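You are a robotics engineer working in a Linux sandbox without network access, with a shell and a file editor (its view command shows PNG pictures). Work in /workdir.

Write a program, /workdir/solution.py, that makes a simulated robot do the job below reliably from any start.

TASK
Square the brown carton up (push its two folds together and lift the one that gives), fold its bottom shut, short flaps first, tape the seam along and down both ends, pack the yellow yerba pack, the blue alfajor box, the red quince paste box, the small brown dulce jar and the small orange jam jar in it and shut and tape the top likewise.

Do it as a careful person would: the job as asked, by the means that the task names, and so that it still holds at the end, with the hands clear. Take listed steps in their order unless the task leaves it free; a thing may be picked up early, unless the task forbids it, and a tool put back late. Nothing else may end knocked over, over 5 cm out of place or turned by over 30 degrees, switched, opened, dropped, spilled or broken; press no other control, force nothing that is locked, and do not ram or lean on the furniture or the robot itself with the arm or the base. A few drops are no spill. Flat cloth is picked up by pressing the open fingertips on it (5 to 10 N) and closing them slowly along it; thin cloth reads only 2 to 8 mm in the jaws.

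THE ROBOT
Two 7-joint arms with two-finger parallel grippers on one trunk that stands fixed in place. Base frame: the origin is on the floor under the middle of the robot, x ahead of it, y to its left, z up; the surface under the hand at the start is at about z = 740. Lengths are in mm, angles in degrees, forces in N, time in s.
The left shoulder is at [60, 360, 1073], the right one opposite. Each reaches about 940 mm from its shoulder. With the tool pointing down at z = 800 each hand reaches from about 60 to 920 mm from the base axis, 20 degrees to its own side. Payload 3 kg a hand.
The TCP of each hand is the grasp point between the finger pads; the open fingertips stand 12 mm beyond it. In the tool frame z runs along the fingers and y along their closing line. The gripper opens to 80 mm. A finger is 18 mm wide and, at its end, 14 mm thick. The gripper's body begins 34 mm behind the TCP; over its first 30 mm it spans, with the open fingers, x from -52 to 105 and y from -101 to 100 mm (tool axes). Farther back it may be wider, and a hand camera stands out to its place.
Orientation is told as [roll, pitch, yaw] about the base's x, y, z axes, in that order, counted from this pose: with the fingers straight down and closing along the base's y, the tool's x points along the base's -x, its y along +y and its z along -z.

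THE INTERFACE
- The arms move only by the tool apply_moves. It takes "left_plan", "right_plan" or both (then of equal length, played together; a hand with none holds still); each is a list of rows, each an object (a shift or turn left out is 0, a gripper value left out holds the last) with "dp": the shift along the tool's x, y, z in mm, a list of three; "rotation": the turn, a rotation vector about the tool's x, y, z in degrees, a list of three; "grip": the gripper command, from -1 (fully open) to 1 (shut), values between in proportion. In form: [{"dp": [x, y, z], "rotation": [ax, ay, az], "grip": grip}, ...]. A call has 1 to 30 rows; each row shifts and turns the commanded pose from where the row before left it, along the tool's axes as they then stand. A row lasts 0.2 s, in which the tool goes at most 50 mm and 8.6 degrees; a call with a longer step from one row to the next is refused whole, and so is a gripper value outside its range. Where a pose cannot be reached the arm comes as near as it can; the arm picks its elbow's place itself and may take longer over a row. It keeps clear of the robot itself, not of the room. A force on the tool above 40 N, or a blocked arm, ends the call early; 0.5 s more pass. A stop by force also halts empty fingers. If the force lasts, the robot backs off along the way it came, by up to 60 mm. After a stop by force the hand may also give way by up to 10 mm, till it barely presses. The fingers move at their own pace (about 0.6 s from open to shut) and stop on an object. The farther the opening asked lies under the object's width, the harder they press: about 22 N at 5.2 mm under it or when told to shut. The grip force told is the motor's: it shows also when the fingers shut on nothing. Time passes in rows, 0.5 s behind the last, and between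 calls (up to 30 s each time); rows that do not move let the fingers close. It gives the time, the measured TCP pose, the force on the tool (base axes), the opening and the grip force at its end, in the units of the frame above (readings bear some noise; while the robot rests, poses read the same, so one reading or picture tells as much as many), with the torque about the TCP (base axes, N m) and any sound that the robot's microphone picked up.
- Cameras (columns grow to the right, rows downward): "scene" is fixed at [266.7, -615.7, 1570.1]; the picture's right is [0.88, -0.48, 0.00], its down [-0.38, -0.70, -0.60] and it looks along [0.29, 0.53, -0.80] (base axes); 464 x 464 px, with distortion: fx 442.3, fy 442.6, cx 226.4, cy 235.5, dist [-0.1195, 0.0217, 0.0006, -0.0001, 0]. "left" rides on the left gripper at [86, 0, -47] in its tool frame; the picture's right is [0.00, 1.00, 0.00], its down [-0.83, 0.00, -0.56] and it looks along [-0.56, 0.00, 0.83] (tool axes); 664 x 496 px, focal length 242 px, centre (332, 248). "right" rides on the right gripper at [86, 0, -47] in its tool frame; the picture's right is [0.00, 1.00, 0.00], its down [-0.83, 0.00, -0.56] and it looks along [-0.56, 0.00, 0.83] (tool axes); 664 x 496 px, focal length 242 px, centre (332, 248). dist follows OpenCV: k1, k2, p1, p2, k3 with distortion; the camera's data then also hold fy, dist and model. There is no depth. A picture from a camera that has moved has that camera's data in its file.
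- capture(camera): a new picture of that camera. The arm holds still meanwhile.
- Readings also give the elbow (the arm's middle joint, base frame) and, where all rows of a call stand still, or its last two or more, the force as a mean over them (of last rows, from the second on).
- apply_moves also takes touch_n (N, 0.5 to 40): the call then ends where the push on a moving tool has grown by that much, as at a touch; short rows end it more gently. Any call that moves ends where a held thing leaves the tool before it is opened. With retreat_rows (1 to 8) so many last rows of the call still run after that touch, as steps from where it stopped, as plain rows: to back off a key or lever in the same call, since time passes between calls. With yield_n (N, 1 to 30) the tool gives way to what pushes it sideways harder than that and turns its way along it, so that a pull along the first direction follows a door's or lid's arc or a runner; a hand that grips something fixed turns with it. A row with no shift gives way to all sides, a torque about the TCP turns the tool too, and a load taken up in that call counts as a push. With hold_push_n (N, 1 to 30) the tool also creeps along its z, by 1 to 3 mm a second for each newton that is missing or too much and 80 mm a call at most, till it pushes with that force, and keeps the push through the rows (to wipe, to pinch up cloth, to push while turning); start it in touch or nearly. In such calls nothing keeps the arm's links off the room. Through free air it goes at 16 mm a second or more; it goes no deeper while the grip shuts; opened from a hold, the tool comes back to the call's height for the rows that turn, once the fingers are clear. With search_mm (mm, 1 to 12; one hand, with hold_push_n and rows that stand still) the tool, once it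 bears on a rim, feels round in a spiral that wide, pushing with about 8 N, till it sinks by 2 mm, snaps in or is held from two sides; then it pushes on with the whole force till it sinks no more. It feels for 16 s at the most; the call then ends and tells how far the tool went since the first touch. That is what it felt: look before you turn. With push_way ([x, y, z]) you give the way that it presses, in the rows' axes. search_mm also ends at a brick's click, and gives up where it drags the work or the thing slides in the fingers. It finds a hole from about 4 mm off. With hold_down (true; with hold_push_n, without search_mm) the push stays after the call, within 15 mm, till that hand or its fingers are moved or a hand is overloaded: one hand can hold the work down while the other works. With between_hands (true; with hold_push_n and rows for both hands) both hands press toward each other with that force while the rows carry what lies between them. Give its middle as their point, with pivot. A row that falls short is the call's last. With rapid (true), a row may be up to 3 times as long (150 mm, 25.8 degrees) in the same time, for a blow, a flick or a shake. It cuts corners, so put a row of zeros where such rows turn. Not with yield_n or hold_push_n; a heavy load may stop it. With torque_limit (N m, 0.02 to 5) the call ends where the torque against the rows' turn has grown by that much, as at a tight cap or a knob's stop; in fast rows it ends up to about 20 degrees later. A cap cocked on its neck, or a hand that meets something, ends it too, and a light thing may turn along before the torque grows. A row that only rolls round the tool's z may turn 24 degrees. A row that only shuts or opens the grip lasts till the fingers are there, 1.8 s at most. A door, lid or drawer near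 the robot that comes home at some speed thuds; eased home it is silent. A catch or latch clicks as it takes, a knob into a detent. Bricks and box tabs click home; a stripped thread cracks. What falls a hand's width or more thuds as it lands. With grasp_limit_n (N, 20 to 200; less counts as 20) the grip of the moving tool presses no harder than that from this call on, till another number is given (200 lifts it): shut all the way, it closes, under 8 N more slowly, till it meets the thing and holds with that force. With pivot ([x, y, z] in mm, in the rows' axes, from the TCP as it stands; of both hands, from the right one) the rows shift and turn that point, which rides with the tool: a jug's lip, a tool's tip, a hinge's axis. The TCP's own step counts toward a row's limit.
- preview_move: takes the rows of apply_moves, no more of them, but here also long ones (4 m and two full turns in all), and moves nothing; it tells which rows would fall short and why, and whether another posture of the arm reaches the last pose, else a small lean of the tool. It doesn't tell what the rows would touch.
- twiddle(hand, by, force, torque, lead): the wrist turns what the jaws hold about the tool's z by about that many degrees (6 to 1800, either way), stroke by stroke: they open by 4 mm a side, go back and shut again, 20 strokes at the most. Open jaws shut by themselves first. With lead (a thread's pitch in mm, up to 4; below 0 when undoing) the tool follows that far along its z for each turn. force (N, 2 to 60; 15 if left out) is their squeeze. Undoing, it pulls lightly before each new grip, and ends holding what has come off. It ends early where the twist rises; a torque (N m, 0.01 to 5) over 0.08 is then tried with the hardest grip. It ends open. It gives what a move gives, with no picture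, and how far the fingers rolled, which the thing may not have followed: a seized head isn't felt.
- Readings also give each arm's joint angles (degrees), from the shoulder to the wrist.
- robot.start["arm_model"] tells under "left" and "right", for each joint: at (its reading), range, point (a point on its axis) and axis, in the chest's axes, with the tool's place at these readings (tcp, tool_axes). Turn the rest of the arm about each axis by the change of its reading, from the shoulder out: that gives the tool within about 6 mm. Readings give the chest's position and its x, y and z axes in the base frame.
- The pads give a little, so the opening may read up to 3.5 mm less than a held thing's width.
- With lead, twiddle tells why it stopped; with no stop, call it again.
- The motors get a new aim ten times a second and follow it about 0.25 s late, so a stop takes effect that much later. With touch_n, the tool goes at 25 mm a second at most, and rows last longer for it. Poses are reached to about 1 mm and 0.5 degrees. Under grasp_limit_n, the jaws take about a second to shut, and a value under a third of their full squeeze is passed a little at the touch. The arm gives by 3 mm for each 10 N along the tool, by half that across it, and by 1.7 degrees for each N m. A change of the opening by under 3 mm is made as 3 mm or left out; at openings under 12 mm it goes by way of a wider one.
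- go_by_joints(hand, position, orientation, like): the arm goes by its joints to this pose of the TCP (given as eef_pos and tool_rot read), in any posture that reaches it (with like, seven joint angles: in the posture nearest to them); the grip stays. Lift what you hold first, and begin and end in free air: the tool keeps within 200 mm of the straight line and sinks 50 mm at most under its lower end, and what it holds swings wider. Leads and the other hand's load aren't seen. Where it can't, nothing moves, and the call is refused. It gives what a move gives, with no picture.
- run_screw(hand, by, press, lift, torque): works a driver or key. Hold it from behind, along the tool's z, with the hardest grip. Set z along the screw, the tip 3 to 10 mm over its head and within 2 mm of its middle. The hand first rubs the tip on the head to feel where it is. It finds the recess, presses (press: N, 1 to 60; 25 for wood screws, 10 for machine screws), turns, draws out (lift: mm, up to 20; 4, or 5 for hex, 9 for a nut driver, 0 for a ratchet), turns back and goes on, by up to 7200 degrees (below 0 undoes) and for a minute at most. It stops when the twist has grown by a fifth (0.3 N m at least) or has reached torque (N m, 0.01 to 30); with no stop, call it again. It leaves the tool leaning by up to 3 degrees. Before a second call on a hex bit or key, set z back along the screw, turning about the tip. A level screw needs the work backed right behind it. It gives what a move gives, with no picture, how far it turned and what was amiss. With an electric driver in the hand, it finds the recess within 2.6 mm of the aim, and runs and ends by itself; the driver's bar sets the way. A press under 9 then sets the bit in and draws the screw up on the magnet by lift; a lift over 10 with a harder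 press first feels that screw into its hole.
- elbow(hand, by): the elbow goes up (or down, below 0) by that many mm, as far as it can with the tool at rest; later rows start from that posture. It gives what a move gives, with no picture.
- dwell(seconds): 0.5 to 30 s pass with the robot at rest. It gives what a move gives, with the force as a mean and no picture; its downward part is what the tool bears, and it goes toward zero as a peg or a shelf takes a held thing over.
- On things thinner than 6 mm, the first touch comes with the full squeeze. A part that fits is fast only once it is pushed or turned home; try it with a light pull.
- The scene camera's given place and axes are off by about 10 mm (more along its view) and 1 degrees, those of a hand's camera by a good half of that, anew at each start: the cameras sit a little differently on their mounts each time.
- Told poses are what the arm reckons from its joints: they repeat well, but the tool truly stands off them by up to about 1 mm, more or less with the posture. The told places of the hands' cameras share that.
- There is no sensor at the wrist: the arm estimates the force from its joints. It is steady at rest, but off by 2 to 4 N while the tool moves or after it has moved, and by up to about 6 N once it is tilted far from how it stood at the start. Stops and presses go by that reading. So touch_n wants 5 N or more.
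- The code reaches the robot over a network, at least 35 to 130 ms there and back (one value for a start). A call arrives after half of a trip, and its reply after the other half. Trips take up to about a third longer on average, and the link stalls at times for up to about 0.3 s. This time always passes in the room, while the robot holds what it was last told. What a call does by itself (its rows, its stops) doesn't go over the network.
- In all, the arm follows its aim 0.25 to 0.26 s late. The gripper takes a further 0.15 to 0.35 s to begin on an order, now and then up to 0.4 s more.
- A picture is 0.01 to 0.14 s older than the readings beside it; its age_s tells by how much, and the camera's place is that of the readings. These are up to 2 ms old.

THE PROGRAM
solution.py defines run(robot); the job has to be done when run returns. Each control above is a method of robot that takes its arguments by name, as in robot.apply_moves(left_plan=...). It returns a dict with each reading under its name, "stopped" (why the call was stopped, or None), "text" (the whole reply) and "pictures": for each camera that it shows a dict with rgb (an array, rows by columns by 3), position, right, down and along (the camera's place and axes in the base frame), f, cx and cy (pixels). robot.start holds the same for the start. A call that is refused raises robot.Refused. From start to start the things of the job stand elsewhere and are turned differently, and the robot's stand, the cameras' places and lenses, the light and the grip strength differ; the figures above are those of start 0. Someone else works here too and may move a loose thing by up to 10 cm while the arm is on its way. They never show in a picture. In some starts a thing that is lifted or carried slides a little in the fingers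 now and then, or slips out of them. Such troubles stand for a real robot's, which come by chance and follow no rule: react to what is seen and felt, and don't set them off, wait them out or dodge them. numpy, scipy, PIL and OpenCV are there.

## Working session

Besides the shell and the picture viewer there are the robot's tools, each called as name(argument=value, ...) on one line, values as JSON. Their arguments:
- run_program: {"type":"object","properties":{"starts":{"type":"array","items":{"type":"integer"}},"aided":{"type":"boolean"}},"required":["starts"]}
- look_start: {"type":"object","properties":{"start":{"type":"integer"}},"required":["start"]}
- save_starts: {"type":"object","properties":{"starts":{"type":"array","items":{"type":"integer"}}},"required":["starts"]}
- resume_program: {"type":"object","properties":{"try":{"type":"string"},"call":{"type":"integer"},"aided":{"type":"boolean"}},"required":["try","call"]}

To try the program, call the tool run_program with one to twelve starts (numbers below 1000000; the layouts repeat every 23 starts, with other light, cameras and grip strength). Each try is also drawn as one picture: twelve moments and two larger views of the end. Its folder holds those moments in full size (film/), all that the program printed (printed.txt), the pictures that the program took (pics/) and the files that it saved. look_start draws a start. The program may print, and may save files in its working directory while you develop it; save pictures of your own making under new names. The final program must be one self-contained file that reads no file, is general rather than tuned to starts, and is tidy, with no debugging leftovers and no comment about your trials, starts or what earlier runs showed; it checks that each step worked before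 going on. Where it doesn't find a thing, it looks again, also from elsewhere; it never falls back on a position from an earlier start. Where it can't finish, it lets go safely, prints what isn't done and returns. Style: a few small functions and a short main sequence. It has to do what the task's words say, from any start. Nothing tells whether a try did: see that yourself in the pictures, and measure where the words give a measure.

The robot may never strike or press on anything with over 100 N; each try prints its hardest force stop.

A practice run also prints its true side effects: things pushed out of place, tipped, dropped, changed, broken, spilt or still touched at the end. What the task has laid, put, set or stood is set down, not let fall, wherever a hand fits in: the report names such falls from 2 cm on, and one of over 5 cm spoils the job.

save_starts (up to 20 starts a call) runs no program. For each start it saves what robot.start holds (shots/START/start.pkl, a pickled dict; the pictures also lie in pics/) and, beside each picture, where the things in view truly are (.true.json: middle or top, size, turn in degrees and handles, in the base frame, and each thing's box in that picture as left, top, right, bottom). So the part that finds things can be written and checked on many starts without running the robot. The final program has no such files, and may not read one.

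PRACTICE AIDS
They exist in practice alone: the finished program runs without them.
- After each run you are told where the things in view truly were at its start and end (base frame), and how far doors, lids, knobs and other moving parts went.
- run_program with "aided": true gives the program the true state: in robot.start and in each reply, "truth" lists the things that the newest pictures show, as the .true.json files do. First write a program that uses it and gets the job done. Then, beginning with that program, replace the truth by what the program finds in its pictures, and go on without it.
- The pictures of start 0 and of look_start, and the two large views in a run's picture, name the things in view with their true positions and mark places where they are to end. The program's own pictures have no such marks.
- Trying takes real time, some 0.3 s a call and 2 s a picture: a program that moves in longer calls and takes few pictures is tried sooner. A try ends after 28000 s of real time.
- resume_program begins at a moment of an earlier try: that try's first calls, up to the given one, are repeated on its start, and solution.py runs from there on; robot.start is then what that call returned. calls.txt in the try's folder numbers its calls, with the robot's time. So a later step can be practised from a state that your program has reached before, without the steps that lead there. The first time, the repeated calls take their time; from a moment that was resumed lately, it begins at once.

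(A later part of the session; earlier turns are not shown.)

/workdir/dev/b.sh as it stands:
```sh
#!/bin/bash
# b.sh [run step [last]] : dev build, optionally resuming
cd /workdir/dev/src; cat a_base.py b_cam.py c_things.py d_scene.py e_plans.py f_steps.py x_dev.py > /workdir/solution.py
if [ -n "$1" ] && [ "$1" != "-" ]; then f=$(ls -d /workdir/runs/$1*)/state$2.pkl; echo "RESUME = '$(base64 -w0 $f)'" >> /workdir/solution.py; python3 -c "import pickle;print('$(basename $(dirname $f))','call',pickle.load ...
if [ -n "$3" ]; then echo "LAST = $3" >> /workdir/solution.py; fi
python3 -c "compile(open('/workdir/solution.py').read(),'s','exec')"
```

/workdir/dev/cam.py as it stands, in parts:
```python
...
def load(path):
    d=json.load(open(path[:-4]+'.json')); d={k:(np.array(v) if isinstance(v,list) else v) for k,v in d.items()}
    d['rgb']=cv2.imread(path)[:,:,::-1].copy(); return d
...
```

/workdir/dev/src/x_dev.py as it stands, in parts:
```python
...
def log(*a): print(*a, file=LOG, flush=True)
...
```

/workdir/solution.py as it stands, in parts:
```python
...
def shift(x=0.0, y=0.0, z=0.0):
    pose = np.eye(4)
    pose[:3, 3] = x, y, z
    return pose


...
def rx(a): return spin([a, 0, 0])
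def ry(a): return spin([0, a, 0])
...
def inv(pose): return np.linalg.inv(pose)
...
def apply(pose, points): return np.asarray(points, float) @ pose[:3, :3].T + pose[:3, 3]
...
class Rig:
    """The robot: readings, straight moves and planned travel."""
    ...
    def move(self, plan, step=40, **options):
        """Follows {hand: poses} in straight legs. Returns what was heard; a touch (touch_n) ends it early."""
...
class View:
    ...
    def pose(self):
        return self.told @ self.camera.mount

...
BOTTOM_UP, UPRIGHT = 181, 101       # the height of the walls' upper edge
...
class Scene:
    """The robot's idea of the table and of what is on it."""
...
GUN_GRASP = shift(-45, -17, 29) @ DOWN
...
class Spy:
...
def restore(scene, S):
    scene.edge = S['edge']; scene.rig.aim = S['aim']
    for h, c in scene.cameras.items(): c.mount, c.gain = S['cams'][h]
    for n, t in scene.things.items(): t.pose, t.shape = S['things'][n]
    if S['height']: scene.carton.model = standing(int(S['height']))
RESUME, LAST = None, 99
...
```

```bash
cd /workdir/runs; for s in 0 1 3 9; do echo == $s; grep -v '^  ' 068_start$s/log.txt | grep -v '^STEP' | cut -c1-220; done
```

```text
== 0
F 56 carton [ 523. -181.  -34.] [3.] [0.91] err [-0.1 -2.6] -0.4 Bb0 Bf0 Bl0 Br-0 Tb0 Tf0 Tl0 Tr-0 w2
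F 56 leaflet [ 720. -250.   -3.]  [0.39] err [93.3  3.9] 89.8 age4 
F 56 tape gun [ 508. -535.  -13.]  [0.97] err [-0.7 -2. ] -0.5 age4 
F 56 yerba pack [ 628.  173. -104.]  [0.92] err [ 0.4 -1.2] 0.4 
F 56 alfajor box [ 539.  196. -105.]  [0.77] err [ 0.1 -1. ] 0.8 
F 56 quince box [ 758.  140. -104.]  [0.68] err [0.4 0.3] 0.5 
F 56 dulce jar [688. 104.  48.]  [0.81] err [-0.9  0.9] 0.0 
F 56 jam jar [711. 204. -67.]  [0.66] err [-0.9  1.7] 0.0 
F 56 tray [ 641.  171. -104.]  [0.95] err [ 1.3 -1.1] 0.1 age4 
DONE 0 fmax 3 
F 68 carton [ 522. -181.  -34.] [3.] [0.9] err [-0.3 -2.1] -0.2 Bb0 Bf0 Bl0 Br-0 Tb0 Tf0 Tl0 Tr-0 w2
SITE [ 473. -142.  -18.]
F 88 carton [ 482. -146.  -22.] [3.] [0.89] err [-0.9 -2. ] 0.6 Bb0 Bf0 Bl0 Br-0 Tb0 Tf0 Tl0 Tr-0 w2
SITE [ 500. -139.  -15.]
F 108 carton [ 501. -141.  -17.] [2.] [0.89] err [-1.3 -2.1] -0.2 Bb0 Bf0 Bl0 Br-0 Tb0 Tf0 Tl0 Tr-0 w2
SITE [ 501. -141.  -17.]
F 136 carton [ 483. -202.  -16.] [79.] [0.7] err [-0.6 -0.8] 0.3 age2 Bb0 Bf0 Bl0 Br-0 Tb0 Tf0 Tl0 Tr-0 w78
DONE 1 fmax 25 
SITE [ 530. -196.   89.]
F 173 carton [ 531. -192.   89.] [-1. -1.  1. -7.] [0.62] err [-3.8  1. ] -0.3 Bb0 Bf0 Bl0 Br-0 Tb-0 Tf0 Tl0 Tr-0 w90
DONE 2 fmax 13 
F 198 carton [ 531. -190.   90.] [-0. -1. 97. 95.] [0.75] err [-0.6  1.1] -0.8 Bb0 Bf0 Bl86 Br86 Tb-0 Tf0 Tl0 Tr-0 w89
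DONE 3 fmax 8 
SITE [ 545. -142.   24.]
F 215 carton [ 545. -143.   24.] [ 0.  1. 98. 92.] [0.55, 0.63] err [0.3 0.8] -0.3 Bb0 Bf-0 Bl86 Br86 Tb1 Tf0 Tl0 Tr-0 w88
DONE 4 fmax 3 
F 236 carton [ 541. -145.   26.] [45. 44. 87. 88.] [0.71] err [ 4.2 -0. ] -1.7 Bb44 Bf44 Bl88 Br88 Tb1 Tf1 Tl0 Tr-0 w89
DONE 5 fmax 10 
F 242 tape gun [ 508. -536.  -12.]  [0.94] err [-1.  -1.1] -0.7 
F 301 carton [ 541. -143.   26.] [54. 53. 89. 90.] [0.71] err [ 3.3 -1.3] -1.6 Bb53 Bf53 Bl88 Br88 Tb1 Tf-0 Tl0 Tr-0 w89
FAILED Traceback (most recent call last):
<run_path>.Trouble: the tape does not hold the flaps shut

== 1
F 56 carton [ 746. -171.  -21.] [2.] [0.92] err [ 1.1 -0.4] -0.6 age9 Bb0 Bf0 Bl0 Br-0 Tb0 Tf0 Tl0 w2
F 56 leaflet [ 980. -260.   -6.]  [0.59]  
F 56 tape gun [ 686. -587.   11.]  [0.97] err [-0.1 -1.4] 0.3 age4 
F 56 yerba pack [738. 192.  65.]  [0.93] err [ 0.1 -0.5] 0.1 
F 56 alfajor box [ 654.  231. -115.]  [0.82] err [-0.3 -0.1] -0.2 
F 56 quince box [ 859.  135. -119.]  [0.62] err [-1.2  0.8] 3.6 
F 56 dulce jar [783. 113.  47.]  [0.87] err [ 1.4 -0.4] 0.0 
F 56 jam jar [823. 206.  75.]  [0.68] err [ 3.2 -4.5] 0.0 
F 56 tray [750. 188.  65.]  [0.93] err [-1.   0.8] -0.3 age15 
DONE 0 fmax 2 
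F 67 carton [ 747. -173.  -22.] [2.] [0.92] err [-0.5  0.8] -0.2 Bb0 Bf0 Bl0 Br-0 Tb0 Tf0 Tl0 Tr-0 w2
SITE [ 668. -160.  -11.]
F 88 carton [ 677. -161.  -13.] [2.] [0.87] err [-0.1  0.5] -0.1 Bb0 Bf0 Bl0 Br-0 Tb0 Tf0 Tl0 Tr-0 w2
SITE [ 677. -161.  -13.]
F 115 carton [ 661. -223.  -13.] [78.] [0.76] err [ 0.1 -0.5] -0.4 age2 Bb0 Bf0 Bl0 Br-0 Tb0 Tf0 Tl0 Tr-0 w78
DONE 1 fmax 16 
SITE [ 633. -183.   95.]
F 152 carton [ 632. -183.   94.] [-1.  0.  1.  1.] [0.76] err [-1.4  0.5] 0.5 Bb0 Bf0 Bl0 Br-0 Tb-0 Tf0 Tl0 Tr-0 w90
DONE 2 fmax 13 
F 176 carton [ 632. -184.   95.] [-1. -0. 97. 97.] [0.83] err [1.7 0.2] 0.2 Bb0 Bf0 Bl84 Br86 Tb1 Tf1 Tl0 Tr-0 w89
DONE 3 fmax 6 
SITE [ 607. -141.   10.]
F 193 carton [ 606. -141.    9.] [ -0.  -1. 103.  99.] [0.73] err [ 0.5 -0. ] 0.9 Bb0 Bf-0 Bl84 Br86 Tb1 Tf0 Tl0 Tr-0 w88
DONE 4 fmax 3 
F 210 carton [ 603. -141.    9.] [48. 45. 87. 91.] [0.76] err [ 0.9 -0.9] 0.2 Bb44 Bf44 Bl87 Br87 Tb1 Tf1 Tl0 Tr-0 w90
DONE 5 fmax 8 
F 215 tape gun [ 685. -588.   11.]  [0.93] err [0.8 0.1] 0.1 
F 276 carton [ 603. -140.    8.] [57. 53. 88. 88.] [0.8] err [ 0.7 -1.8] -0.3 Bb53 Bf53 Bl88 Br88 Tb2 Tf-0 Tl0 Tr-0 w90
FAILED Traceback (most recent call last):
<run_path>.Trouble: the tape does not hold the flaps shut

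== 3
F 57 carton [ 609. -235.    0.] [2.] [0.91] err [ 0.8 -0.2] -0.3 Bb0 Bf0 Bl0 Br-0 Tb0 Tf0 Tl0 w2
F 57 leaflet [ 856. -309.   -0.]  [0.51]  
F 57 tape gun [ 630. -635.   -0.]  [0.87] err [ 0.3 -0.4] 0.4 age22 
F 57 yerba pack [567.  81. -22.]  [0.78] err [ 0.4 -0.4] -0.1 
F 57 alfajor box [533.  -4. -22.]  [0.8] err [ 0.6 -0.6] 0.0 
F 57 quince box [617. 206. -22.]  [0.58] err [ 1.2 -0.2] 0.3 
F 57 dulce jar [643. 131. 106.]  [0.92] err [-0.6  0.1] 0.0 
F 57 jam jar [546. 169.  54.]  [0.62] err [ 0.5 -0.5] 0.0 
F 57 tray [572.  93. -22.]  [0.96] err [ 0.4 -0.8] -0.1 
DONE 0 fmax 4 
F 69 carton [ 610. -234.   -0.] [2.] [0.94] err [-0.2 -0.5] 0.0 Bb0 Bf0 Bl0 Br-0 Tb0 Tf0 Tl0 w2
SITE [ 630. -238.  -19.]
F 89 carton [ 609. -234.   -2.] [2.] [0.95] err [-0.1  0.2] 0.1 Bb0 Bf0 Bl0 Br-0 Tb0 Tf0 Tl0 Tr-0 w2
SITE [ 492. -296.  -28.]
F 109 carton [ 518. -309.  -29.] [2.] [0.94] err [0.9 0.1] -0.6 Bb0 Bf0 Bl0 Br-0 Tb0 Tf0 Tl0 Tr-0 w2
SITE [ 518. -309.  -29.]
F 136 carton [ 487. -367.  -30.] [78.] [0.83] err [-0.3  0.6] 0.9 age2 Bb0 Bf0 Bl0 Br-0 Tb0 Tf0 Tl0 Tr-0 w78
DONE 1 fmax 20 
SITE [ 551. -256.   85.]
F 172 carton [ 550. -255.   85.] [-1.  0. -4. -3.] [0.83] err [-0.6  0.9] 0.3 Bb0 Bf0 Bl0 Br-0 Tb-0 Tf1 Tl0 Tr-0 w90
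DONE 2 fmax 13 
F 198 carton [ 550. -254.   85.] [ -2.   0.  96. 148.] [0.85] err [0.4 1.5] 0.2 Bb0 Bf0 Bl85 Br86 Tb-0 Tf1 Tl0 Tr-0 w89
DONE 3 fmax 8 
SITE [ 530. -246.   22.]
F 215 carton [ 531. -245.   22.] [ -1.  -3. 100. 136.] [0.67] err [ 0.3 -0.3] -0.3 Bb0 Bf-0 Bl85 Br86 Tb1 Tf0 Tl0 Tr-0 w88
DONE 4 fmax 3 
F 236 carton [ 527. -247.   22.] [46. 45. 88. 89.] [0.78] err [0.9 0.8] -0.3 Bb45 Bf44 Bl87 Br87 Tb0 Tf2 Tl0 Tr-0 w89
DONE 5 fmax 10 
F 241 tape gun [ 629. -636.    0.]  [0.84] err [1.5 0.9] -0.3 
F 301 carton [ 529. -246.   23.] [88. 89. 86. 85.] [0.81] err [0.7 0.4] -0.5 Bb90 Bf90 Bl90 Br90 Tb1 Tf1 Tl0 Tr-0 w89
DONE 6 fmax 16 ('heard: ripheard: ripheard: snap', array([1. , 1. , 0.4], dtype=float32))
SITE [ 530. -246.   22.]
F 337 carton [ 531. -245.   22.] [ 0. -1. -1. -2.] [0.87] err [-1.  -0.1] 0.3 Bb90 Bf90 Bl90 Br90 Tb1 Tf0 Tl0 Tr-0 w89
DONE 7 fmax 13 
F 358 carton [ 530. -245.   22.] [-32. -32.  -3.  -3.] [0.86] err [-0.1 -0.1] 0.2 Bb90 Bf90 Bl90 Br90 Tb-31 Tf-30 Tl0 Tr-0 w89
DONE 8 fmax 8 
F 364 yerba pack [567.  80. -22.]  [0.99] err [0.2 0.1] -0.2 
F 389 carton [ 520. -249.   23.] [-34. -32.  -0.  -1.] [0.93] err [-1.9 -1. ] -0.7 Bb90 Bf90 Bl90 Br90 Tb-31 Tf-30 Tl-0 Tr-0 w89
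DONE 9 fmax 9 
F 395 alfajor box [532.  -4. -22.]  [0.82] err [ 1.  -0.9] 0.1 
F 416 carton [ 526. -245.   23.] [-34. -31.  -0.  -1.] [0.92] err [-1.3 -0.8] 0.2 Bb90 Bf90 Bl90 Br90 Tb-31 Tf-30 Tl-0 Tr-0 w89
DONE 10 fmax 6 
F 425 quince box [617. 205. -22.]  [0.74] err [0.9 0.1] -0.5 
F 451 carton [ 524. -246.   23.] [-33. -32.  -0.  -2.] [0.91] err [-1.4 -1.2] 0.1 Bb90 Bf90 Bl90 Br90 Tb-31 Tf-30 Tl-0 Tr-0 w89
DONE 11 fmax 4 
F 462 dulce jar [644. 131.  97.]  [1.0] err [-1.1  1.1] 0.0 
TROUBLE ['stopped in row 5 (left hand): the held thing left the tool; the commanded pose is now the measured one'] [ 29.  23. -11. 119.  48.  37.  78.] [ -68.  -33.   43.  144.   40.   70. -117.] [[137.0, 389.0], [102.0,
FAILED Traceback (most recent call last):
<run_path>.Trouble: stopped in row 5 (left hand): the held thing left the tool; the commanded pose is now the measured one

== 9
F 57 carton [ 414. -165.   10.] [2.] [0.88] err [-0.8  0.6] 0.6 Bb0 Br-0 Tb0 Tf0 Tl0 Tr-0 w2
F 57 leaflet [ 627. -243.    6.]  [0.45] err [95.5  6.6] 89.9 
F 57 tape gun [ 424. -575.   16.]  [0.94] err [-0.8 -0. ] 0.2 age22 
F 57 yerba pack [558. 169. -79.]  [0.95] err [0.2 0.2] -0.3 
F 57 alfajor box [468. 150. -79.]  [0.8] err [-0.8  0.7] -0.3 
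F 57 quince box [689. 195. -78.]  [0.62] err [-0.3  1.6] -0.5 
F 57 dulce jar [642. 132. -63.]  [0.91] err [-0.4  0.8] 0.0 
F 57 jam jar [620. 233. -82.]  [0.76] err [-1.8  1.5] 0.0 
F 57 tray [570. 172. -79.]  [0.92] err [0.  0.7] -0.5 
DONE 0 fmax 5 
F 70 carton [ 414. -165.   10.] [2.] [0.92] err [-0.6  0.3] 0.5 Bb0 Br-0 Tb0 Tf0 Tl0 Tr-0 w2
SITE [ 449. -136.   12.]
F 89 carton [ 449. -139.   11.] [2.] [0.87] err [ 0.3 -0.4] -0.2 Bb0 Bf0 Bl0 Br-0 Tb0 Tf0 Tl0 Tr-0 w2
SITE [ 449. -139.   11.]
F 117 carton [ 461. -203.   12.] [78.] [0.74] err [0.9 0.5] 0.4 Bb0 Bf0 Bl0 Br-0 Tb0 Tf0 Tl0 Tr-0 w79
DONE 1 fmax 26 
SITE [ 453. -235.   95.]
F 154 carton [ 452. -236.   93.] [-1. -0. -0.  1.] [0.7] err [-1.4  0.5] 0.7 Bb0 Bf0 Bl0 Br-0 Tb-0 Tf0 Tl0 Tr-0 w91
DONE 2 fmax 20 
F 180 carton [ 452. -236.   94.] [ -2.   0.  94. 160.] [0.78] err [1.9 0.5] 0.2 Bb0 Bf0 Bl85 Br87 Tb-0 Tf1 Tl0 Tr-0 w89
DONE 3 fmax 7 
SITE [463. -99.  28.]
F 198 carton [ 464. -100.   28.] [ -1.   1. 101. 165.] [0.62] err [2.3 0.8] 0.1 Bb0 Bf-0 Bl85 Br87 Tb0 Tf0 Tl0 Tr-0 w88
DONE 4 fmax 4 
F 219 carton [ 463. -102.   28.] [47. 46. 88. 88.] [0.68] err [1.2 1.4] 0.2 Bb45 Bf45 Bl88 Br88 Tb1 Tf1 Tl0 Tr-0 w89
DONE 5 fmax 13 
F 224 tape gun [ 422. -579.   14.]  [0.97] err [0.8 0.7] -0.4 
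F 287 carton [ 463. -102.   28.] [88. 89. 72. 86.] [0.65] err [1.  1.4] 0.4 Bb90 Bf90 Bl90 Br90 Tb2 Tf1 Tl0 Tr-0 w89
DONE 6 fmax 17 ('', array([1. , 0.4, 0.7], dtype=float32))
SITE [463. -99.  28.]
F 323 carton [ 463. -100.   27.] [-0.  1. -1. -3.] [0.79] err [-1.1  1.3] 0.7 Bb90 Bf90 Bl90 Br90 Tb1 Tf0 Tl-0 Tr0 w89
DONE 7 fmax 16 
F 346 carton [ 464. -100.   28.] [-31. -32.  -3.  -3.] [0.72] err [0.4 0.5] -0.7 Bb90 Bf90 Bl90 Br90 Tb-31 Tf-31 Tl-0 Tr0 w89
DONE 8 fmax 7 
F 351 yerba pack [557. 169. -79.]  [0.92] err [0.1 0.8] -0.2 
F 376 carton [ 456. -105.   28.] [-34. -32.   0.  -1.] [0.77] err [-0.9 -0.4] -0.7 Bb90 Bf90 Bl90 Br90 Tb-31 Tf-31 Tl-0 Tr0 w89
DONE 9 fmax 5 
F 384 alfajor box [467. 150. -78.]  [0.73] err [-0.5  1.1] -0.5 
F 409 carton [463. -99.  27.] [-35. -32.  -0.  -1.] [0.76] err [-0.7 -0.1] -0.4 Bb90 Bf90 Bl90 Br90 Tb-31 Tf-31 Tl-0 Tr0 w89
DONE 10 fmax 3 
F 416 quince box [690. 195. -78.]  [0.53, 0.51] err [-0.5  0.6] -0.7 
F 440 carton [ 462. -100.   27.] [-35. -32.   0.  -1.] [0.76] err [-0.8 -0.7] -0.5 Bb90 Bf90 Bl90 Br90 Tb-31 Tf-31 Tl-0 Tr0 w89
DONE 11 fmax 5 
F 449 dulce jar [640. 133. -61.]  [0.61] err [1.  1.2] 0.0 
F 469 carton [ 462. -100.   28.] [-35. -32.   0.  -1.] [0.8] err [-0.5 -0.8] -0.5 Bb90 Bf90 Bl90 Br90 Tb-31 Tf-31 Tl-0 Tr0 w89
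DONE 12 fmax 5 
F 475 jam jar [620. 239. -89.]  [0.48, 0.54] err [3.6 1.3] 0.0 
F 493 carton [ 462. -100.   27.] [-34. -32.   0.  -1.] [0.79] err [-0.7 -0.6] -0.5 Bb90 Bf90 Bl90 Br90 Tb-31 Tf-31 Tl-0 Tr0 w89
DONE 13 fmax 5 
F 503 carton [ 462. -100.   28.] [-31. -31.  -3.  -4.] [0.72] err [-0.4  0.1] -0.6 Bb90 Bf90 Bl90 Br90 Tb-31 Tf-31 Tl-0 Tr0 w89
F 541 carton [ 461. -100.   28.] [45. 52. 84. 72.] [0.85] err [-0.8  1.1] 0.3 Bb90 Bf90 Bl90 Br90 Tb52 Tf44 Tl88 Tr88 w89
DONE 14 fmax 16 
F 546 tape gun [ 423. -579.   15.]  [0.97] err [0.8 0.8] 0.3 
TROUBLE ['stops so far: 1', 'stopped in row 5 (right hand): the arm was blocked (hand on something outside); the commanded pose is now the measured one'] [102.  38. -48. 114.  39.  46.  59.] [ 3. 42. 14. 86. 74. 96. 52.]
FAILED 60, 190, height + 110) @ DOWN]})]) + strokes[5:6])
<run_path>.Trouble: stopped in row 5 (right hand): the arm was blocked (hand on something outside); the commanded pose is now the measured one
```

```bash
cd /workdir/runs; for s in 0 1 3 9; do echo == $s; awk '/^STEP 6/,/^(DONE 6|FAILED)/' 068_start$s/log.txt | grep -v 'go_by' | tail -32 | head -26| cut -c1-120 | paste - - | column -t -s$'\t'; done
```

```text
== 0
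== 1
== 3
== 9bash: column: command not found
bash: column: command not found
bash: column: command not found
bash: column: command not found
```

View /workdir/runs/068_start1/film.png

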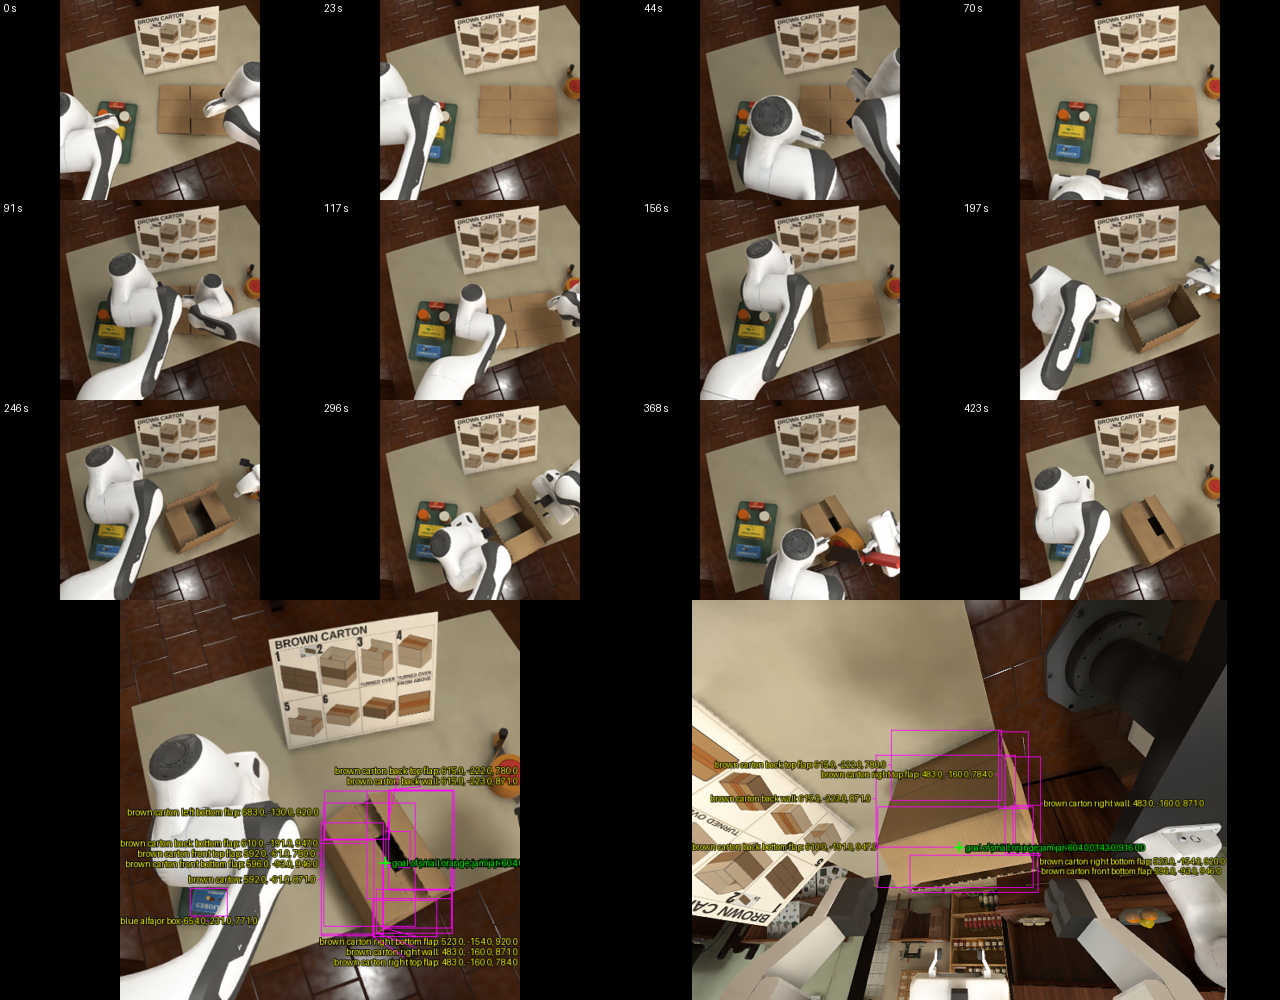

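```bash
cd /workdir/runs; cat > ../dev/lg.sh <<'E'
#!/bin/bash
# lg.sh run step [tail [head]]
awk "/^STEP $2 /,/^(DONE $2 |FAILED)/" /workdir/runs/$1/log.txt | tail -${3:-100} | head -${4:-100} | sed 's/ apply//; s/^ *//' | cut -c1-140 | paste -d'|' - - 
E
chmod +x ../dev/lg.sh; for s in 0 1 3 9; do echo == $s; awk '/^STEP 6/,/^(DONE 6|FAILED)/' 068_start$s/log.txt | grep -v 'go_by' | grep -E ' (21|22|23|24|25|26|27|28|29)\.[0-9]  ?($|heard)' | sed 's/ apply//; s/^ *//' | awk '{print $1,$2,$3,$4,$6,$7,$8,$9,$10}' | paste -d'|' - - -; done
```

```text
== 0
244 r [0,-2,-2] [-1,0,3] 22.0    |245 r [0,-2,-2] [0,0,-3] 22.0    |246 l [0,-2,-2] [0,0,-4] 22.0    
253 l [0,-2,-1] [-1,1,-2] 22.0    |254 l [-1,-1,-1] [-1,1,-2] 22.0    |255 l [-1,-1,14] [-1,1,-2] 22.0    
259 r [0,-2,14] [-2,1,-3] 22.0    |260 r [0,-1,14] [-2,1,-2] 22.0    |261 r [0,-1,14] [0,3,-3] 22.5    
262 r [-1,-1,14] [-1,1,-1] 22.5    |263 r [-1,-2,14] [-3,0,-4] 22.0    |264 r [-1,-1,14] [-2,2,-2] 22.0    
265 l [0,-1,-2] [-3,2,2] 22.0    |266 l [0,-2,0] [-3,0,2] 22.0    |267 r [1,-1,-1] [-2,3,1] 22.0    
268 r [1,-1,-1] [-2,2,2] 22.0    |269 l [1,-1,-1] [-2,2,3] 22.0    |270 l [1,-1,-2] [-4,1,2] 22.0    
273 l [1,-1,-1] [-3,2,2] 22.0    |274 l [0,-1,0] [-3,1,1] 22.0    |275 l [-1,-1,13] [-4,0,-2] 22.0    
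276 r [0,-1,13] [-5,-1,-3] 22.0    |277 r [0,-1,13] [-5,0,-2] 22.2    |278 r [-1,0,14] [-5,0,-3] 22.5    
279 r [-1,0,14] [-2,1,-3] 22.5    |280 l [1,-1,-1] [-2,2,-3] 22.5    |284 r [0,-2,-1] [-1,2,-4] 22.5    
285 r [0,-2,0] [-1,0,-2] 22.0    ||
== 1
217 r [0,0,-1] [0,0,0] 22.0    |218 r [-1,0,-1] [-1,0,-6] 22.0    |219 l [-1,0,-1] [-1,0,-5] 22.0    
225 l [0,2,0] [-2,0,-5] 22.0    |226 l [0,0,0] [-2,0,-5] 22.0    |227 l [-1,1,15] [-2,-1,-5] 22.0    
234 r [-1,1,14] [2,2,-3] 22.0    |235 r [-1,1,14] [2,2,-4] 22.0    |236 r [-1,1,14] [5,5,-4] 22.1    
237 r [-1,1,14] [4,3,-1] 22.2    |238 r [-1,0,13] [3,3,-3] 22.0    |239 r [-1,0,14] [2,2,-2] 22.0    
240 l [0,0,-3] [2,2,3] 22.0    |241 l [0,0,-1] [2,3,2] 22.0    |242 r [0,0,-1] [1,3,2] 22.0    
243 r [0,0,-1] [3,3,1] 22.0    |244 l [0,0,-1] [3,3,1] 22.0    |245 l [0,-2,-1] [3,2,1] 22.0    
248 l [-1,1,-1] [2,3,2] 22.0    |249 l [-1,1,0] [2,3,2] 22.0    |250 l [-2,2,14] [2,2,-2] 22.0    
251 r [-1,2,13] [0,2,-2] 22.4    |252 r [-1,2,13] [-1,2,-3] 22.6    |253 r [-1,2,13] [-1,2,-2] 22.9    
254 r [-1,2,12] [2,2,-3] 22.9    |255 l [0,0,-2] [2,3,-4] 22.9    |260 r [0,1,0] [0,-1,-5] 22.0    
261 r [0,1,0] [-1,-1,-3] 22.0    ||
== 3
243 r [-2,1,0] [-2,4,2] 22.0    |244 r [-2,1,0] [-1,2,-5] 22.0    |245 l [-2,1,0] [0,3,-5] 22.0    
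251 l [0,1,2] [0,2,-3] 22.0    |252 l [-1,1,1] [0,1,-4] 22.0    |253 l [-2,0,16] [0,1,-4] 22.0    
258 r [-1,0,15] [-1,2,-3] 22.0    |259 r [-1,-1,14] [-1,3,-2] 22.0    |260 r [-2,-1,15] [5,5,-3] 22.0 heard: rip  
261 r [-2,-1,15] [4,3,-5] 22.0 heard: rip  |262 r [0,-1,14] [1,4,-1] 22.0 heard: rip  |263 r [0,-1,14] [0,3,4] 22.0 heard: rip, rip 
264 l [0,1,1] [0,4,5] 22.0    |265 l [1,0,1] [0,1,7] 22.0    |266 r [1,2,0] [0,2,3] 22.4 heard: rip, rip, rip,
267 r [1,2,0] [0,3,1] 22.0 heard: rip  |268 l [1,2,0] [0,3,2] 22.0    |269 l [0,1,3] [-1,2,1] 22.0    
272 l [0,1,2] [-1,2,1] 22.0    |273 l [-1,2,0] [-1,3,1] 22.0    |274 l [-2,3,14] [0,2,1] 22.0    
275 r [1,4,13] [-7,-1,-2] 22.0 heard: rip  |276 r [1,4,13] [-7,0,-4] 22.0 heard: rip  |277 r [1,3,13] [-7,-1,-1] 22.0 heard: snap  
278 r [0,4,14] [1,1,-5] 22.0    |279 l [-1,0,1] [-1,1,-3] 22.0    |284 r [0,1,1] [-1,2,-5] 22.0    
285 r [0,1,2] [-1,3,-4] 22.0    ||
== 9
226 r [-1,0,1] [2,1,-1] 22.1    |227 r [0,0,1] [2,-1,-6] 22.1    |228 l [0,0,1] [2,0,-6] 22.1    
235 l [1,0,0] [2,-2,-5] 22.1    |236 l [2,0,0] [2,-2,-5] 22.1    |237 l [-1,1,17] [2,-2,-5] 22.1    
243 r [0,0,16] [-3,1,-6] 22.1    |244 r [0,0,16] [-2,1,-5] 22.1    |245 r [0,0,16] [3,3,-6] 22.1 heard: rip  
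246 r [0,0,16] [0,2,-4] 22.1 heard: rip  |247 r [0,0,16] [0,2,0] 22.1    |248 r [0,0,16] [1,0,0] 22.1 heard: rip, rip 
249 l [0,-1,1] [1,0,0] 22.1    |250 l [0,-1,2] [0,0,-1] 22.1    |251 r [0,1,2] [0,1,0] 22.4 heard: rip, rip, rip,
252 r [0,1,2] [0,3,-2] 21.8 heard: rip  |253 l [0,0,2] [-1,2,-1] 21.8    |254 l [0,-1,1] [0,2,-1] 21.8    
257 l [1,1,1] [-2,3,-3] 21.8    |258 l [1,-1,2] [-2,2,-2] 21.8    |259 l [0,0,15] [-1,2,-3] 21.8    
260 r [0,-2,14] [-2,0,-5] 24.1    |261 r [0,-2,14] [-1,-1,-4] 24.1    |262 r [0,-2,14] [-3,0,-5] 23.5    
263 r [0,-1,14] [-1,1,-3] 23.5    |264 l [2,0,0] [-2,1,-3] 23.5    |270 r [2,-2,0] [2,0,-6] 22.1    
271 r [2,-2,1] [0,-1,-6] 22.1    ||
```

```bash
cd /workdir/runs; grep -E '^  (251|252|260|261|262) ' 068_start9/log.txt; grep -E '^  (266|275|276|277) ' 068_start3/log.txt; tail -22 068_start9/log.txt | head -12| cut -c1-150; ls 068_start0 068_start0/film; python3 -c "
import pickle
R=pickle.load(open('068_start0/records.pkl','rb'))
print(R[-1]['truth']['red tape gun'])"; ls ../dev ../dev/src/old
```

```text
  251 apply r [0,1,2] [0,1,0] 80.1 22.4  heard: rip, rip, rip, rip
  252 apply r [0,1,2] [0,3,-2] 80.1 21.8  heard: rip
  260 apply r [0,-2,14] [-2,0,-5] 80.1 24.1 
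  261 apply r [0,-2,14] [-1,-1,-4] 80.1 24.1 
  262 apply r [0,-2,14] [-3,0,-5] 80.1 23.5 
  266 apply r [1,2,0] [0,2,3] 80.1 22.4  heard: rip, rip, rip, rip
  275 apply r [1,4,13] [-7,-1,-2] 79.8 22.0  heard: rip
  276 apply r [1,4,13] [-7,0,-4] 79.8 22.0  heard: rip
  277 apply r [1,3,13] [-7,-1,-1] 79.8 22.0  heard: snap
  562 go_by right [-2,1,18] [0,2,-4] 78.7 22.1 
  563 go_by right [-2,3,19] [0,0,-7] 78.7 22.1 
  564 go_by right [-2,2,18] [-2,0,-4] 78.7 22.1 
  565 go_by right [-2,2,19] [-2,1,-4] 78.7 22.1 
  566 apply r [-2,3,19] [-2,2,-4] 78.7 22.1 
  567 apply r [-2,2,8] [-2,1,-3] 80.1 22.1 stopped in row 5 (right hand): the arm was blocked (hand on something outside); the commanded pose is now t
TROUBLE ['stops so far: 1', 'stopped in row 5 (right hand): the arm was blocked (hand on something outside); the commanded pose is now the measured on
FAILED 60, 190, height + 110) @ DOWN]})]) + strokes[5:6])
    ~~~~~~~~~~^^^^^^^^^^^^^^^^^^^^^^^^^^^^^^^^^^^^^^^^^^^^^^^^^^^^^^^^^^^^^^^^^^^^^^^^^^^^^^^^^^^^^^^^^^^^^^^^^^^^^^^^^^^^^^^^^^^^
  File "solution.py", line 250, in follow
    return ''.join(self.move(plan, step) for step, plan in strokes)
           ~~~~~~~^^^^^^^^^^^^^^^^^^^^^^^^^^^^^^^^^^^^^^^^^^^^^^^^^
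068_start0:
calls.txt
film
film.png
log.txt
pics
printed.txt
records.pkl
solution.py
state0.pkl
state1.pkl
state2.pkl
state3.pkl
state4.pkl
state5.pkl
state6.pkl

068_start0/film:
00_0s.png
01_22s.png
02_43s.png
03_78s.png
04_99s.png
05_125s.png
06_164s.png
07_206s.png
08_256s.png
09_329s.png
10_407s.png
11_460s.png
{'name': 'red tape gun', 'centre': [509.0, -536.0, 769.0], 'size': [307.0, 125.0, 58.0], 'yaw': -12.0, 'tilt': 0, 'foot_top_z': [740.0, 798.0], 'handles': [[414.0, -533.0, 769.0]]}
../dev:
a.png
aik.py
aik0.py
b.png
b.sh
cam.py
clamp0.py
e1.py
e10.py
e11.py
e12.py
e13.py
e14.py
e15.py
e16.py
e17.py
e18.py
e19.py
e2.py
e3.py
e4.py
e5.py
e6.py
e7.py
e8.py
e9.py
flap0.py
gun0.py
k1.py
k10.py
k11.py
k12.py
k2.py
k3.py
k4.py
k5.py
k6.py
k7.py
k8.py
k9.py
kin.py
lay.py
layouts.json
lg.sh
lib0.py
m0.png
m1.png
m1.txt
m2.txt
mk.sh
mklay.py
mock.py
mont.py
mounts034.pkl
p0.py
p1.py
p2.py
p3.py
p4.py
p5.py
p6.py
p7.py
p8.py
s1.py
src
t.py
tape0.py
tr.py
v.py
variant.txt

../dev/src/old:
a_base.py
b_cam.py
c_things.py
e20a.py
e20b.py
e20c.py
e20d.py
e20e.py
e20f.py
e21a.py
e21b.py
e21c.py
e21d.py
e21e.py
e21f.py
e21g.py
e21h.py
e21i.py
e21j.py
e21k.py
e22a.py
e22b.py
t_clamp.py
t_gun.py
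t_pack.py
t_square.py
t_tape.py
t_top.py
```

View /workdir/runs/068_start9/film.png

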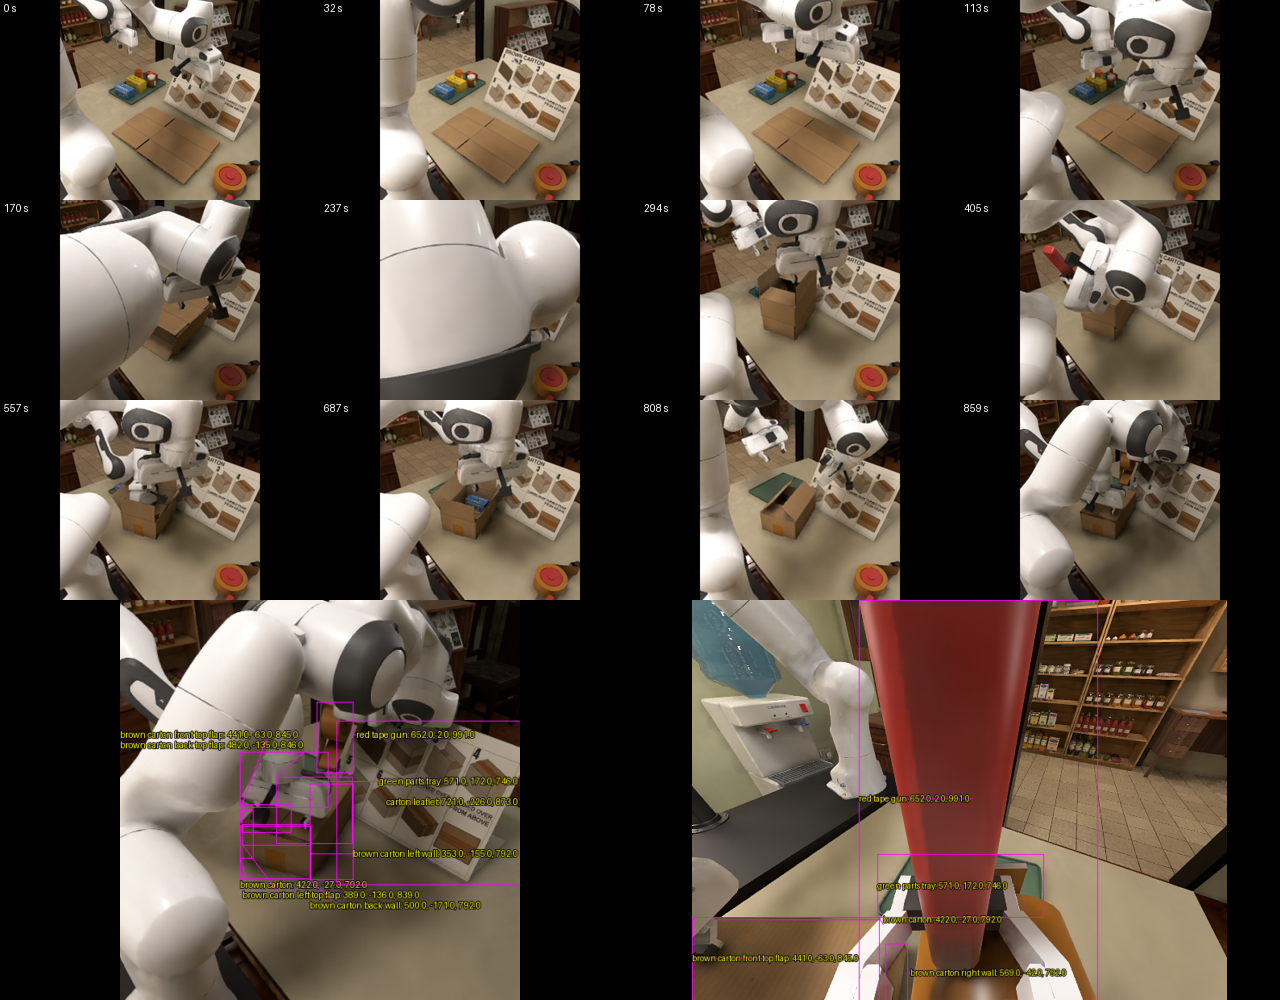

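```bash
cd /workdir/dev; cat src/old/t_tape.py src/old/t_gun.py | cut -c1-200 | head -90; cat gun0.py | head -40 | cut -c1-200; grep -E '^ *(25[6-9]|26[0-3]) ' ../runs/068_start0/calls.txt | cut -c1-250
```

```text
def tape_way(top):
    """Gun poses in the carton's frame: up the far end, along the seam, down the near end, and the cut."""
    stations = [(175, top + 30, 0), (150, top - 54, 0), (128, top - 54, 0), (128, top - 3, 0)]
    stations += [(120 + 8 * cos(a), top - 3 + 13.5 * sin(a), 0) for a in (30, 60, 90)] + [(40, top + 10.5, 0), (-110, top + 10.5, 36)]
    stations += [(-120 - 9 * sin(a), top - 3 + 13.5 * cos(a), 40 + a / 6) for a in (0, 30, 60, 90)]
    stations += [(-129, top - 54, 55), (-131, top - 54, 36), (-165, top - 54, 36), (-175, top + 20, 36)]
    return [roller(*s) for s in stations]
def hold_way(top, along):
    return [shift(along, 0, top + z) @ DOWN for z in (110, 50, 4)]
def tape(rig, site, top, W):
    C = [block(site, (-124, 124), (-84, 84), (0, top + 50))]
    way = [site @ p for p in tape_way(top)]; first, second = ([site @ p for p in hold_way(top, a)] for a in (-80, 65))
    rig.grip(['left'], 80); rig.travel('left', first, W + C, W)
    rig.move({'left': first[1:]}, step=8); say(rig, 'held')
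    rig.travel('right', way, W + C, W)
    def run(a, b, **k): print(a, rig.move({'right': way[a:b]}, **k).count('rip'), end=' '); say(rig, rig.reply['text'].count('snap'))
    run(1, 2, step=20); run(2, 3, step=3); run(3, 4, step=5); run(4, 7, step=3); run(7, 8, step=8)
    aside = site @ shift(-60, 190, top + 90) @ DOWN
    rig.move({'left': [first[1], aside]}, step=20)
    run(8, 9, step=8, turn=3)
    rig.travel('left', second, W + C, W); rig.move({'left': second[1:]}, step=8); say(rig, 'held')
    run(9, 13, step=3, turn=3); run(13, 14, step=5); run(14, 15, turn=2); run(15, 17, step=10)
    rig.move({'left': second[:1]})
def look(rig, hand, eye, target, W):
    z = unit(np.array(target, float) - eye); x = unit(np.cross(z, [0, 0, 1.])); want = np.eye(4); want[:3] = np.column_stack([-x, -np.cross(z, x), z, eye])
    cam = np.eye(4); cam[:3, :3] = Rotation.from_matrix(np.array([[0, 1, 0], [-0.83, 0, -0.56], [-0.56, 0, 0.83]]).T).as_matrix(); cam[:3, 3] = 86, 0, -47
    rig.travel(hand, [want @ inv(cam)], W); return rig.robot.capture(camera=hand)
GRASP = shift(-45, -17, 0) @ DOWN
GUN_BALLS = [np.array([*apply(inv(GRASP), b[:3]), b[3]]) for b in
             [(-138, -17, 0, 20), (-100, -17, 0, 20), (35, 9, 0, 60), (95, -20, 0, 42), (135, -42, 0, 36)]]
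def roller(a, z, tilt): return shift(a, 0, z) @ ry(90 - tilt) @ rx(90) @ shift(-141.5, 50.5, 0) @ GRASP
def carton_block(site, size=(247, 167, 184)): return block(site, (-size[0] / 2, size[0] / 2), (-size[1] / 2, size[1] / 2), (0, size[2]))
def clamp(rig, plan, W, here, opening=70):
    rig.grip(HANDS, opening)
    for hand in HANDS:
        rig.travel(hand, [shift(0, 0, 130) @ plan[hand][0]] + plan[hand], W + [here], W)
    rig.move(part(plan, 0, 2)); say(rig, 'near')
    rig.move(part(plan, 2, 3), step=3); say(rig, 'clamped')
    rig.move(part(plan, 3, 4), step=15); say(rig, 'lifted')
    rig.move(part(plan, 4, 10), step=25, turn=5); say(rig, 'half')
    rig.move(part(plan, 10, -2), step=25, turn=5); say(rig, 'turned')
    rig.move(part(plan, -2, -1), step=3); say(rig, 'down')
    rig.move(part(plan, -1), step=6); say(rig, 'free')
    rig.nudge(HANDS, (0, 0, 130))
Tg = frame([0, 0, -1], [-1, 0, 0]); pg = np.array([-45, -17, 0.])
def gp(r, tilt, d=np.array([-1, 0, 0.])):
    zg = np.cross(Z, d); G = turn(zg, tilt) @ np.column_stack([-Z, -d, zg])
    return (np.array(r, float) + G @ (pg - ROLLER), G @ Tg)
def slip(g, rep):
    t = truth(rep, 'red tape gun')
    if not t: return ''
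    p, R = g.pose('right'); return 'gun in tool %s' % np.round(R.T @ (np.array(t['centre']) - p), 0)
256 377.3 s go_by_joints
257 379.7 s go_by_joints
258 381.4 s go_by_joints
259 382.7 s apply_moves
260 384.6 s apply_moves
261 386.8 s apply_moves
262 389.2 s apply_moves
263 391.9 s apply_moves
```

```bash
cd /workdir/dev; cat > exp1.py <<'E'

def run(robot):
    S = pickle.loads(base64.b64decode(RESUME))
    spy = Spy(robot, S['n']); scene = Scene(Rig(spy)); rig = scene.rig; restore(scene, S); rig.aim = dict(rig.pose)
    C = scene.carton.pose
    def tell():
        for c in ('scene', 'left', 'right'): spy.capture(camera=c)
        t = spy.T['red tape gun']; G = rig.pose['right'] @ inv(GUN_GRASP)
        log('gun centre in nominal gun frame', apply(inv(G), t['centre']), 'handle', apply(inv(G), t['handles'][0]), 'roller nominal', apply(inv(C) @ G, (141.5, -50.5, 29)))
        log([(n[13:], apply(inv(C), t['centre']).round(1).tolist()) for n, t in spy.T.items() if n.endswith('wall') or n == 'brown carton'])
    tell()
    def gun(x, z, tilt=0): return {'right': [C @ shift(x, 0, BOTTOM_UP + 3.75 + z) @ ry(90 - tilt) @ rx(90) @ shift(-141.5, 50.5, -29) @ GUN_GRASP]}
    for x in (146, 142, 139, 136, 133, 130, 127):
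        rig.move(gun(x, -46), 3); log(x, apply(inv(C) @ rig.pose['right'] @ inv(GUN_GRASP), (141.5, -50.5, 29)))
    tell()
    for x in (124, 121):
        rig.move(gun(x, -46), 3); log(x, apply(inv(C) @ rig.pose['right'] @ inv(GUN_GRASP), (141.5, -50.5, 29)))
    tell()
    rig.move(gun(121, -20), 3)
    tell()
E
./b.sh 068_start0 6; cat exp1.py >> ../solution.py
```

```text
068_start0 call 236
```

resume_program(try="068_start0", call=260, aided=true)

```text
start 0: the program ran to its end; ended at 397 s after 22 calls; force stops 0; side effects: encomienda back bottom is still touched; encomienda front bottom is still touched; parcel gun is still touched; picture: runs/069_start0/film.png
truly, at the start (base frame, mm): brown carton middle [521.0, -183.0, 742.0], turned -124.0 degrees; yellow yerba pack middle [627.0, 173.0, 775.0], turned 76.0 degrees; brown carton inside top [484.0, -158.0, 823.0], turned -124.0 degrees; blue alfajor box middle [538.0, 196.0, 771.0], turned 76.0 degrees; red quince paste box middle [758.0, 140.0, 767.0], turned 76.0 degrees; small brown dulce jar middle [687.0, 104.0, 779.0], turned 76.0 degrees; small orange jam jar middle [712.0, 205.0, 779.0], turned 76.0 degrees; green parts tray middle [640.0, 170.0, 746.0], turned 76.0 degrees; brown carton left top flap middle [616.0, -198.0, 748.0], turned to 0.0 degrees (shut 90.0, open 0.0); brown carton front top flap middle [597.0, -233.0, 742.0], turned to 0.0 degrees (shut 90.0, open 0.0); brown carton left wall middle [543.0, -149.0, 748.0], turned to 2.0 degrees (shut 90.0, open 0.0); brown carton back top flap middle [508.0, -366.0, 751.0], turned to 0.0 degrees (shut 90.0, open 0.0); brown carton back wall middle [432.0, -316.0, 751.0], turned to 178.0 degrees (shut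 90.0, open 0.0); carton leaflet middle [813.0, -251.0, 873.0], turned -93.0 degrees; brown carton left bottom flap middle [471.0, -101.0, 748.0], turned to 0.0 degrees (shut 90.0, open 0.0); brown carton front bottom flap middle [445.0, -132.0, 742.0], turned to 0.0 degrees (shut 90.0, open 0.0)
truly, at the end (base frame, mm): brown carton middle [509.0, -70.0, 872.0], turned -156.0 degrees; brown carton inside top [542.0, -145.0, 916.0], turned -156.0 degrees; blue alfajor box middle [538.0, 196.0, 771.0], turned 76.0 degrees; brown carton right bottom flap middle [467.0, -179.0, 918.0], turned to 90.0 degrees (shut 90.0, open 0.0); red tape gun middle [693.0, -53.0, 1051.0], turned 101.0 degrees; brown carton right wall middle [430.0, -195.0, 871.0], turned to 88.9 degrees (shut 90.0, open 0.0); brown carton back bottom flap middle [556.0, -184.0, 923.0], turned to 89.6 degrees (shut 90.0, open 0.0); brown carton front bottom flap middle [526.0, -107.0, 922.0], turned to 90.3 degrees (shut 90.0, open 0.0); brown carton back wall middle [573.0, -221.0, 872.0], turned to 91.1 degrees (shut 90.0, open 0.0); brown carton right top flap middle [430.0, -195.0, 784.0], turned to -0.0 degrees (shut 90.0, open 0.0); brown carton left bottom flap middle [615.0, -112.0, 919.0], turned to 90.0 degrees (shut 90.0, open 0.0); brown carton back top flap middle [573.0, -220.0, 780.0], turned to 0.7 degrees (shut 90.0, open 0.0); brown carton left wall middle [652.0, -96.0, 872.0], turned to 88.9 degrees (shut 90.0, open 0.0); brown carton left top flap middle [653.0, -96.0, 784.0], turned to 0.0 degrees (shut 90.0, open 0.0); carton leaflet middle [813.0, -251.0, 873.0], turned -93.0 degrees; green parts tray middle [640.0, 170.0, 746.0], turned 76.0 degrees
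truly, parts that move: brown carton left top flap turns from 90 (shut) to 0 (open) degrees: 0 at the start, 0 to 0 on the way, 0 at the end; brown carton front top flap turns from 90 (shut) to 0 (open) degrees: 0 at the start, 0 to 1.1 on the way, 1.1 at the end; brown carton left wall turns from 90 (shut) to 0 (open) degrees: 2 at the start, 2 to 134.1 on the way, 88.9 at the end; brown carton back top flap turns from 90 (shut) to 0 (open) degrees: 0 at the start, -0.1 to 1.1 on the way, 0.7 at the end; brown carton back wall turns from 90 (shut) to 0 (open) degrees: 178 at the start, 45.9 to 178 on the way, 91.1 at the end; brown carton left bottom flap turns from 90 (shut) to 0 (open) degrees: 0 at the start, 0 to 163.3 on the way, 90 at the end; brown carton front bottom flap turns from 90 (shut) to 0 (open) degrees: 0 at the start, -0.1 to 90.3 on the way, 90.3 at the end; brown carton right top flap turns from 90 (shut) to 0 (open) degrees: -0 at the start, -0 to -0 on the way, -0 at the end
```

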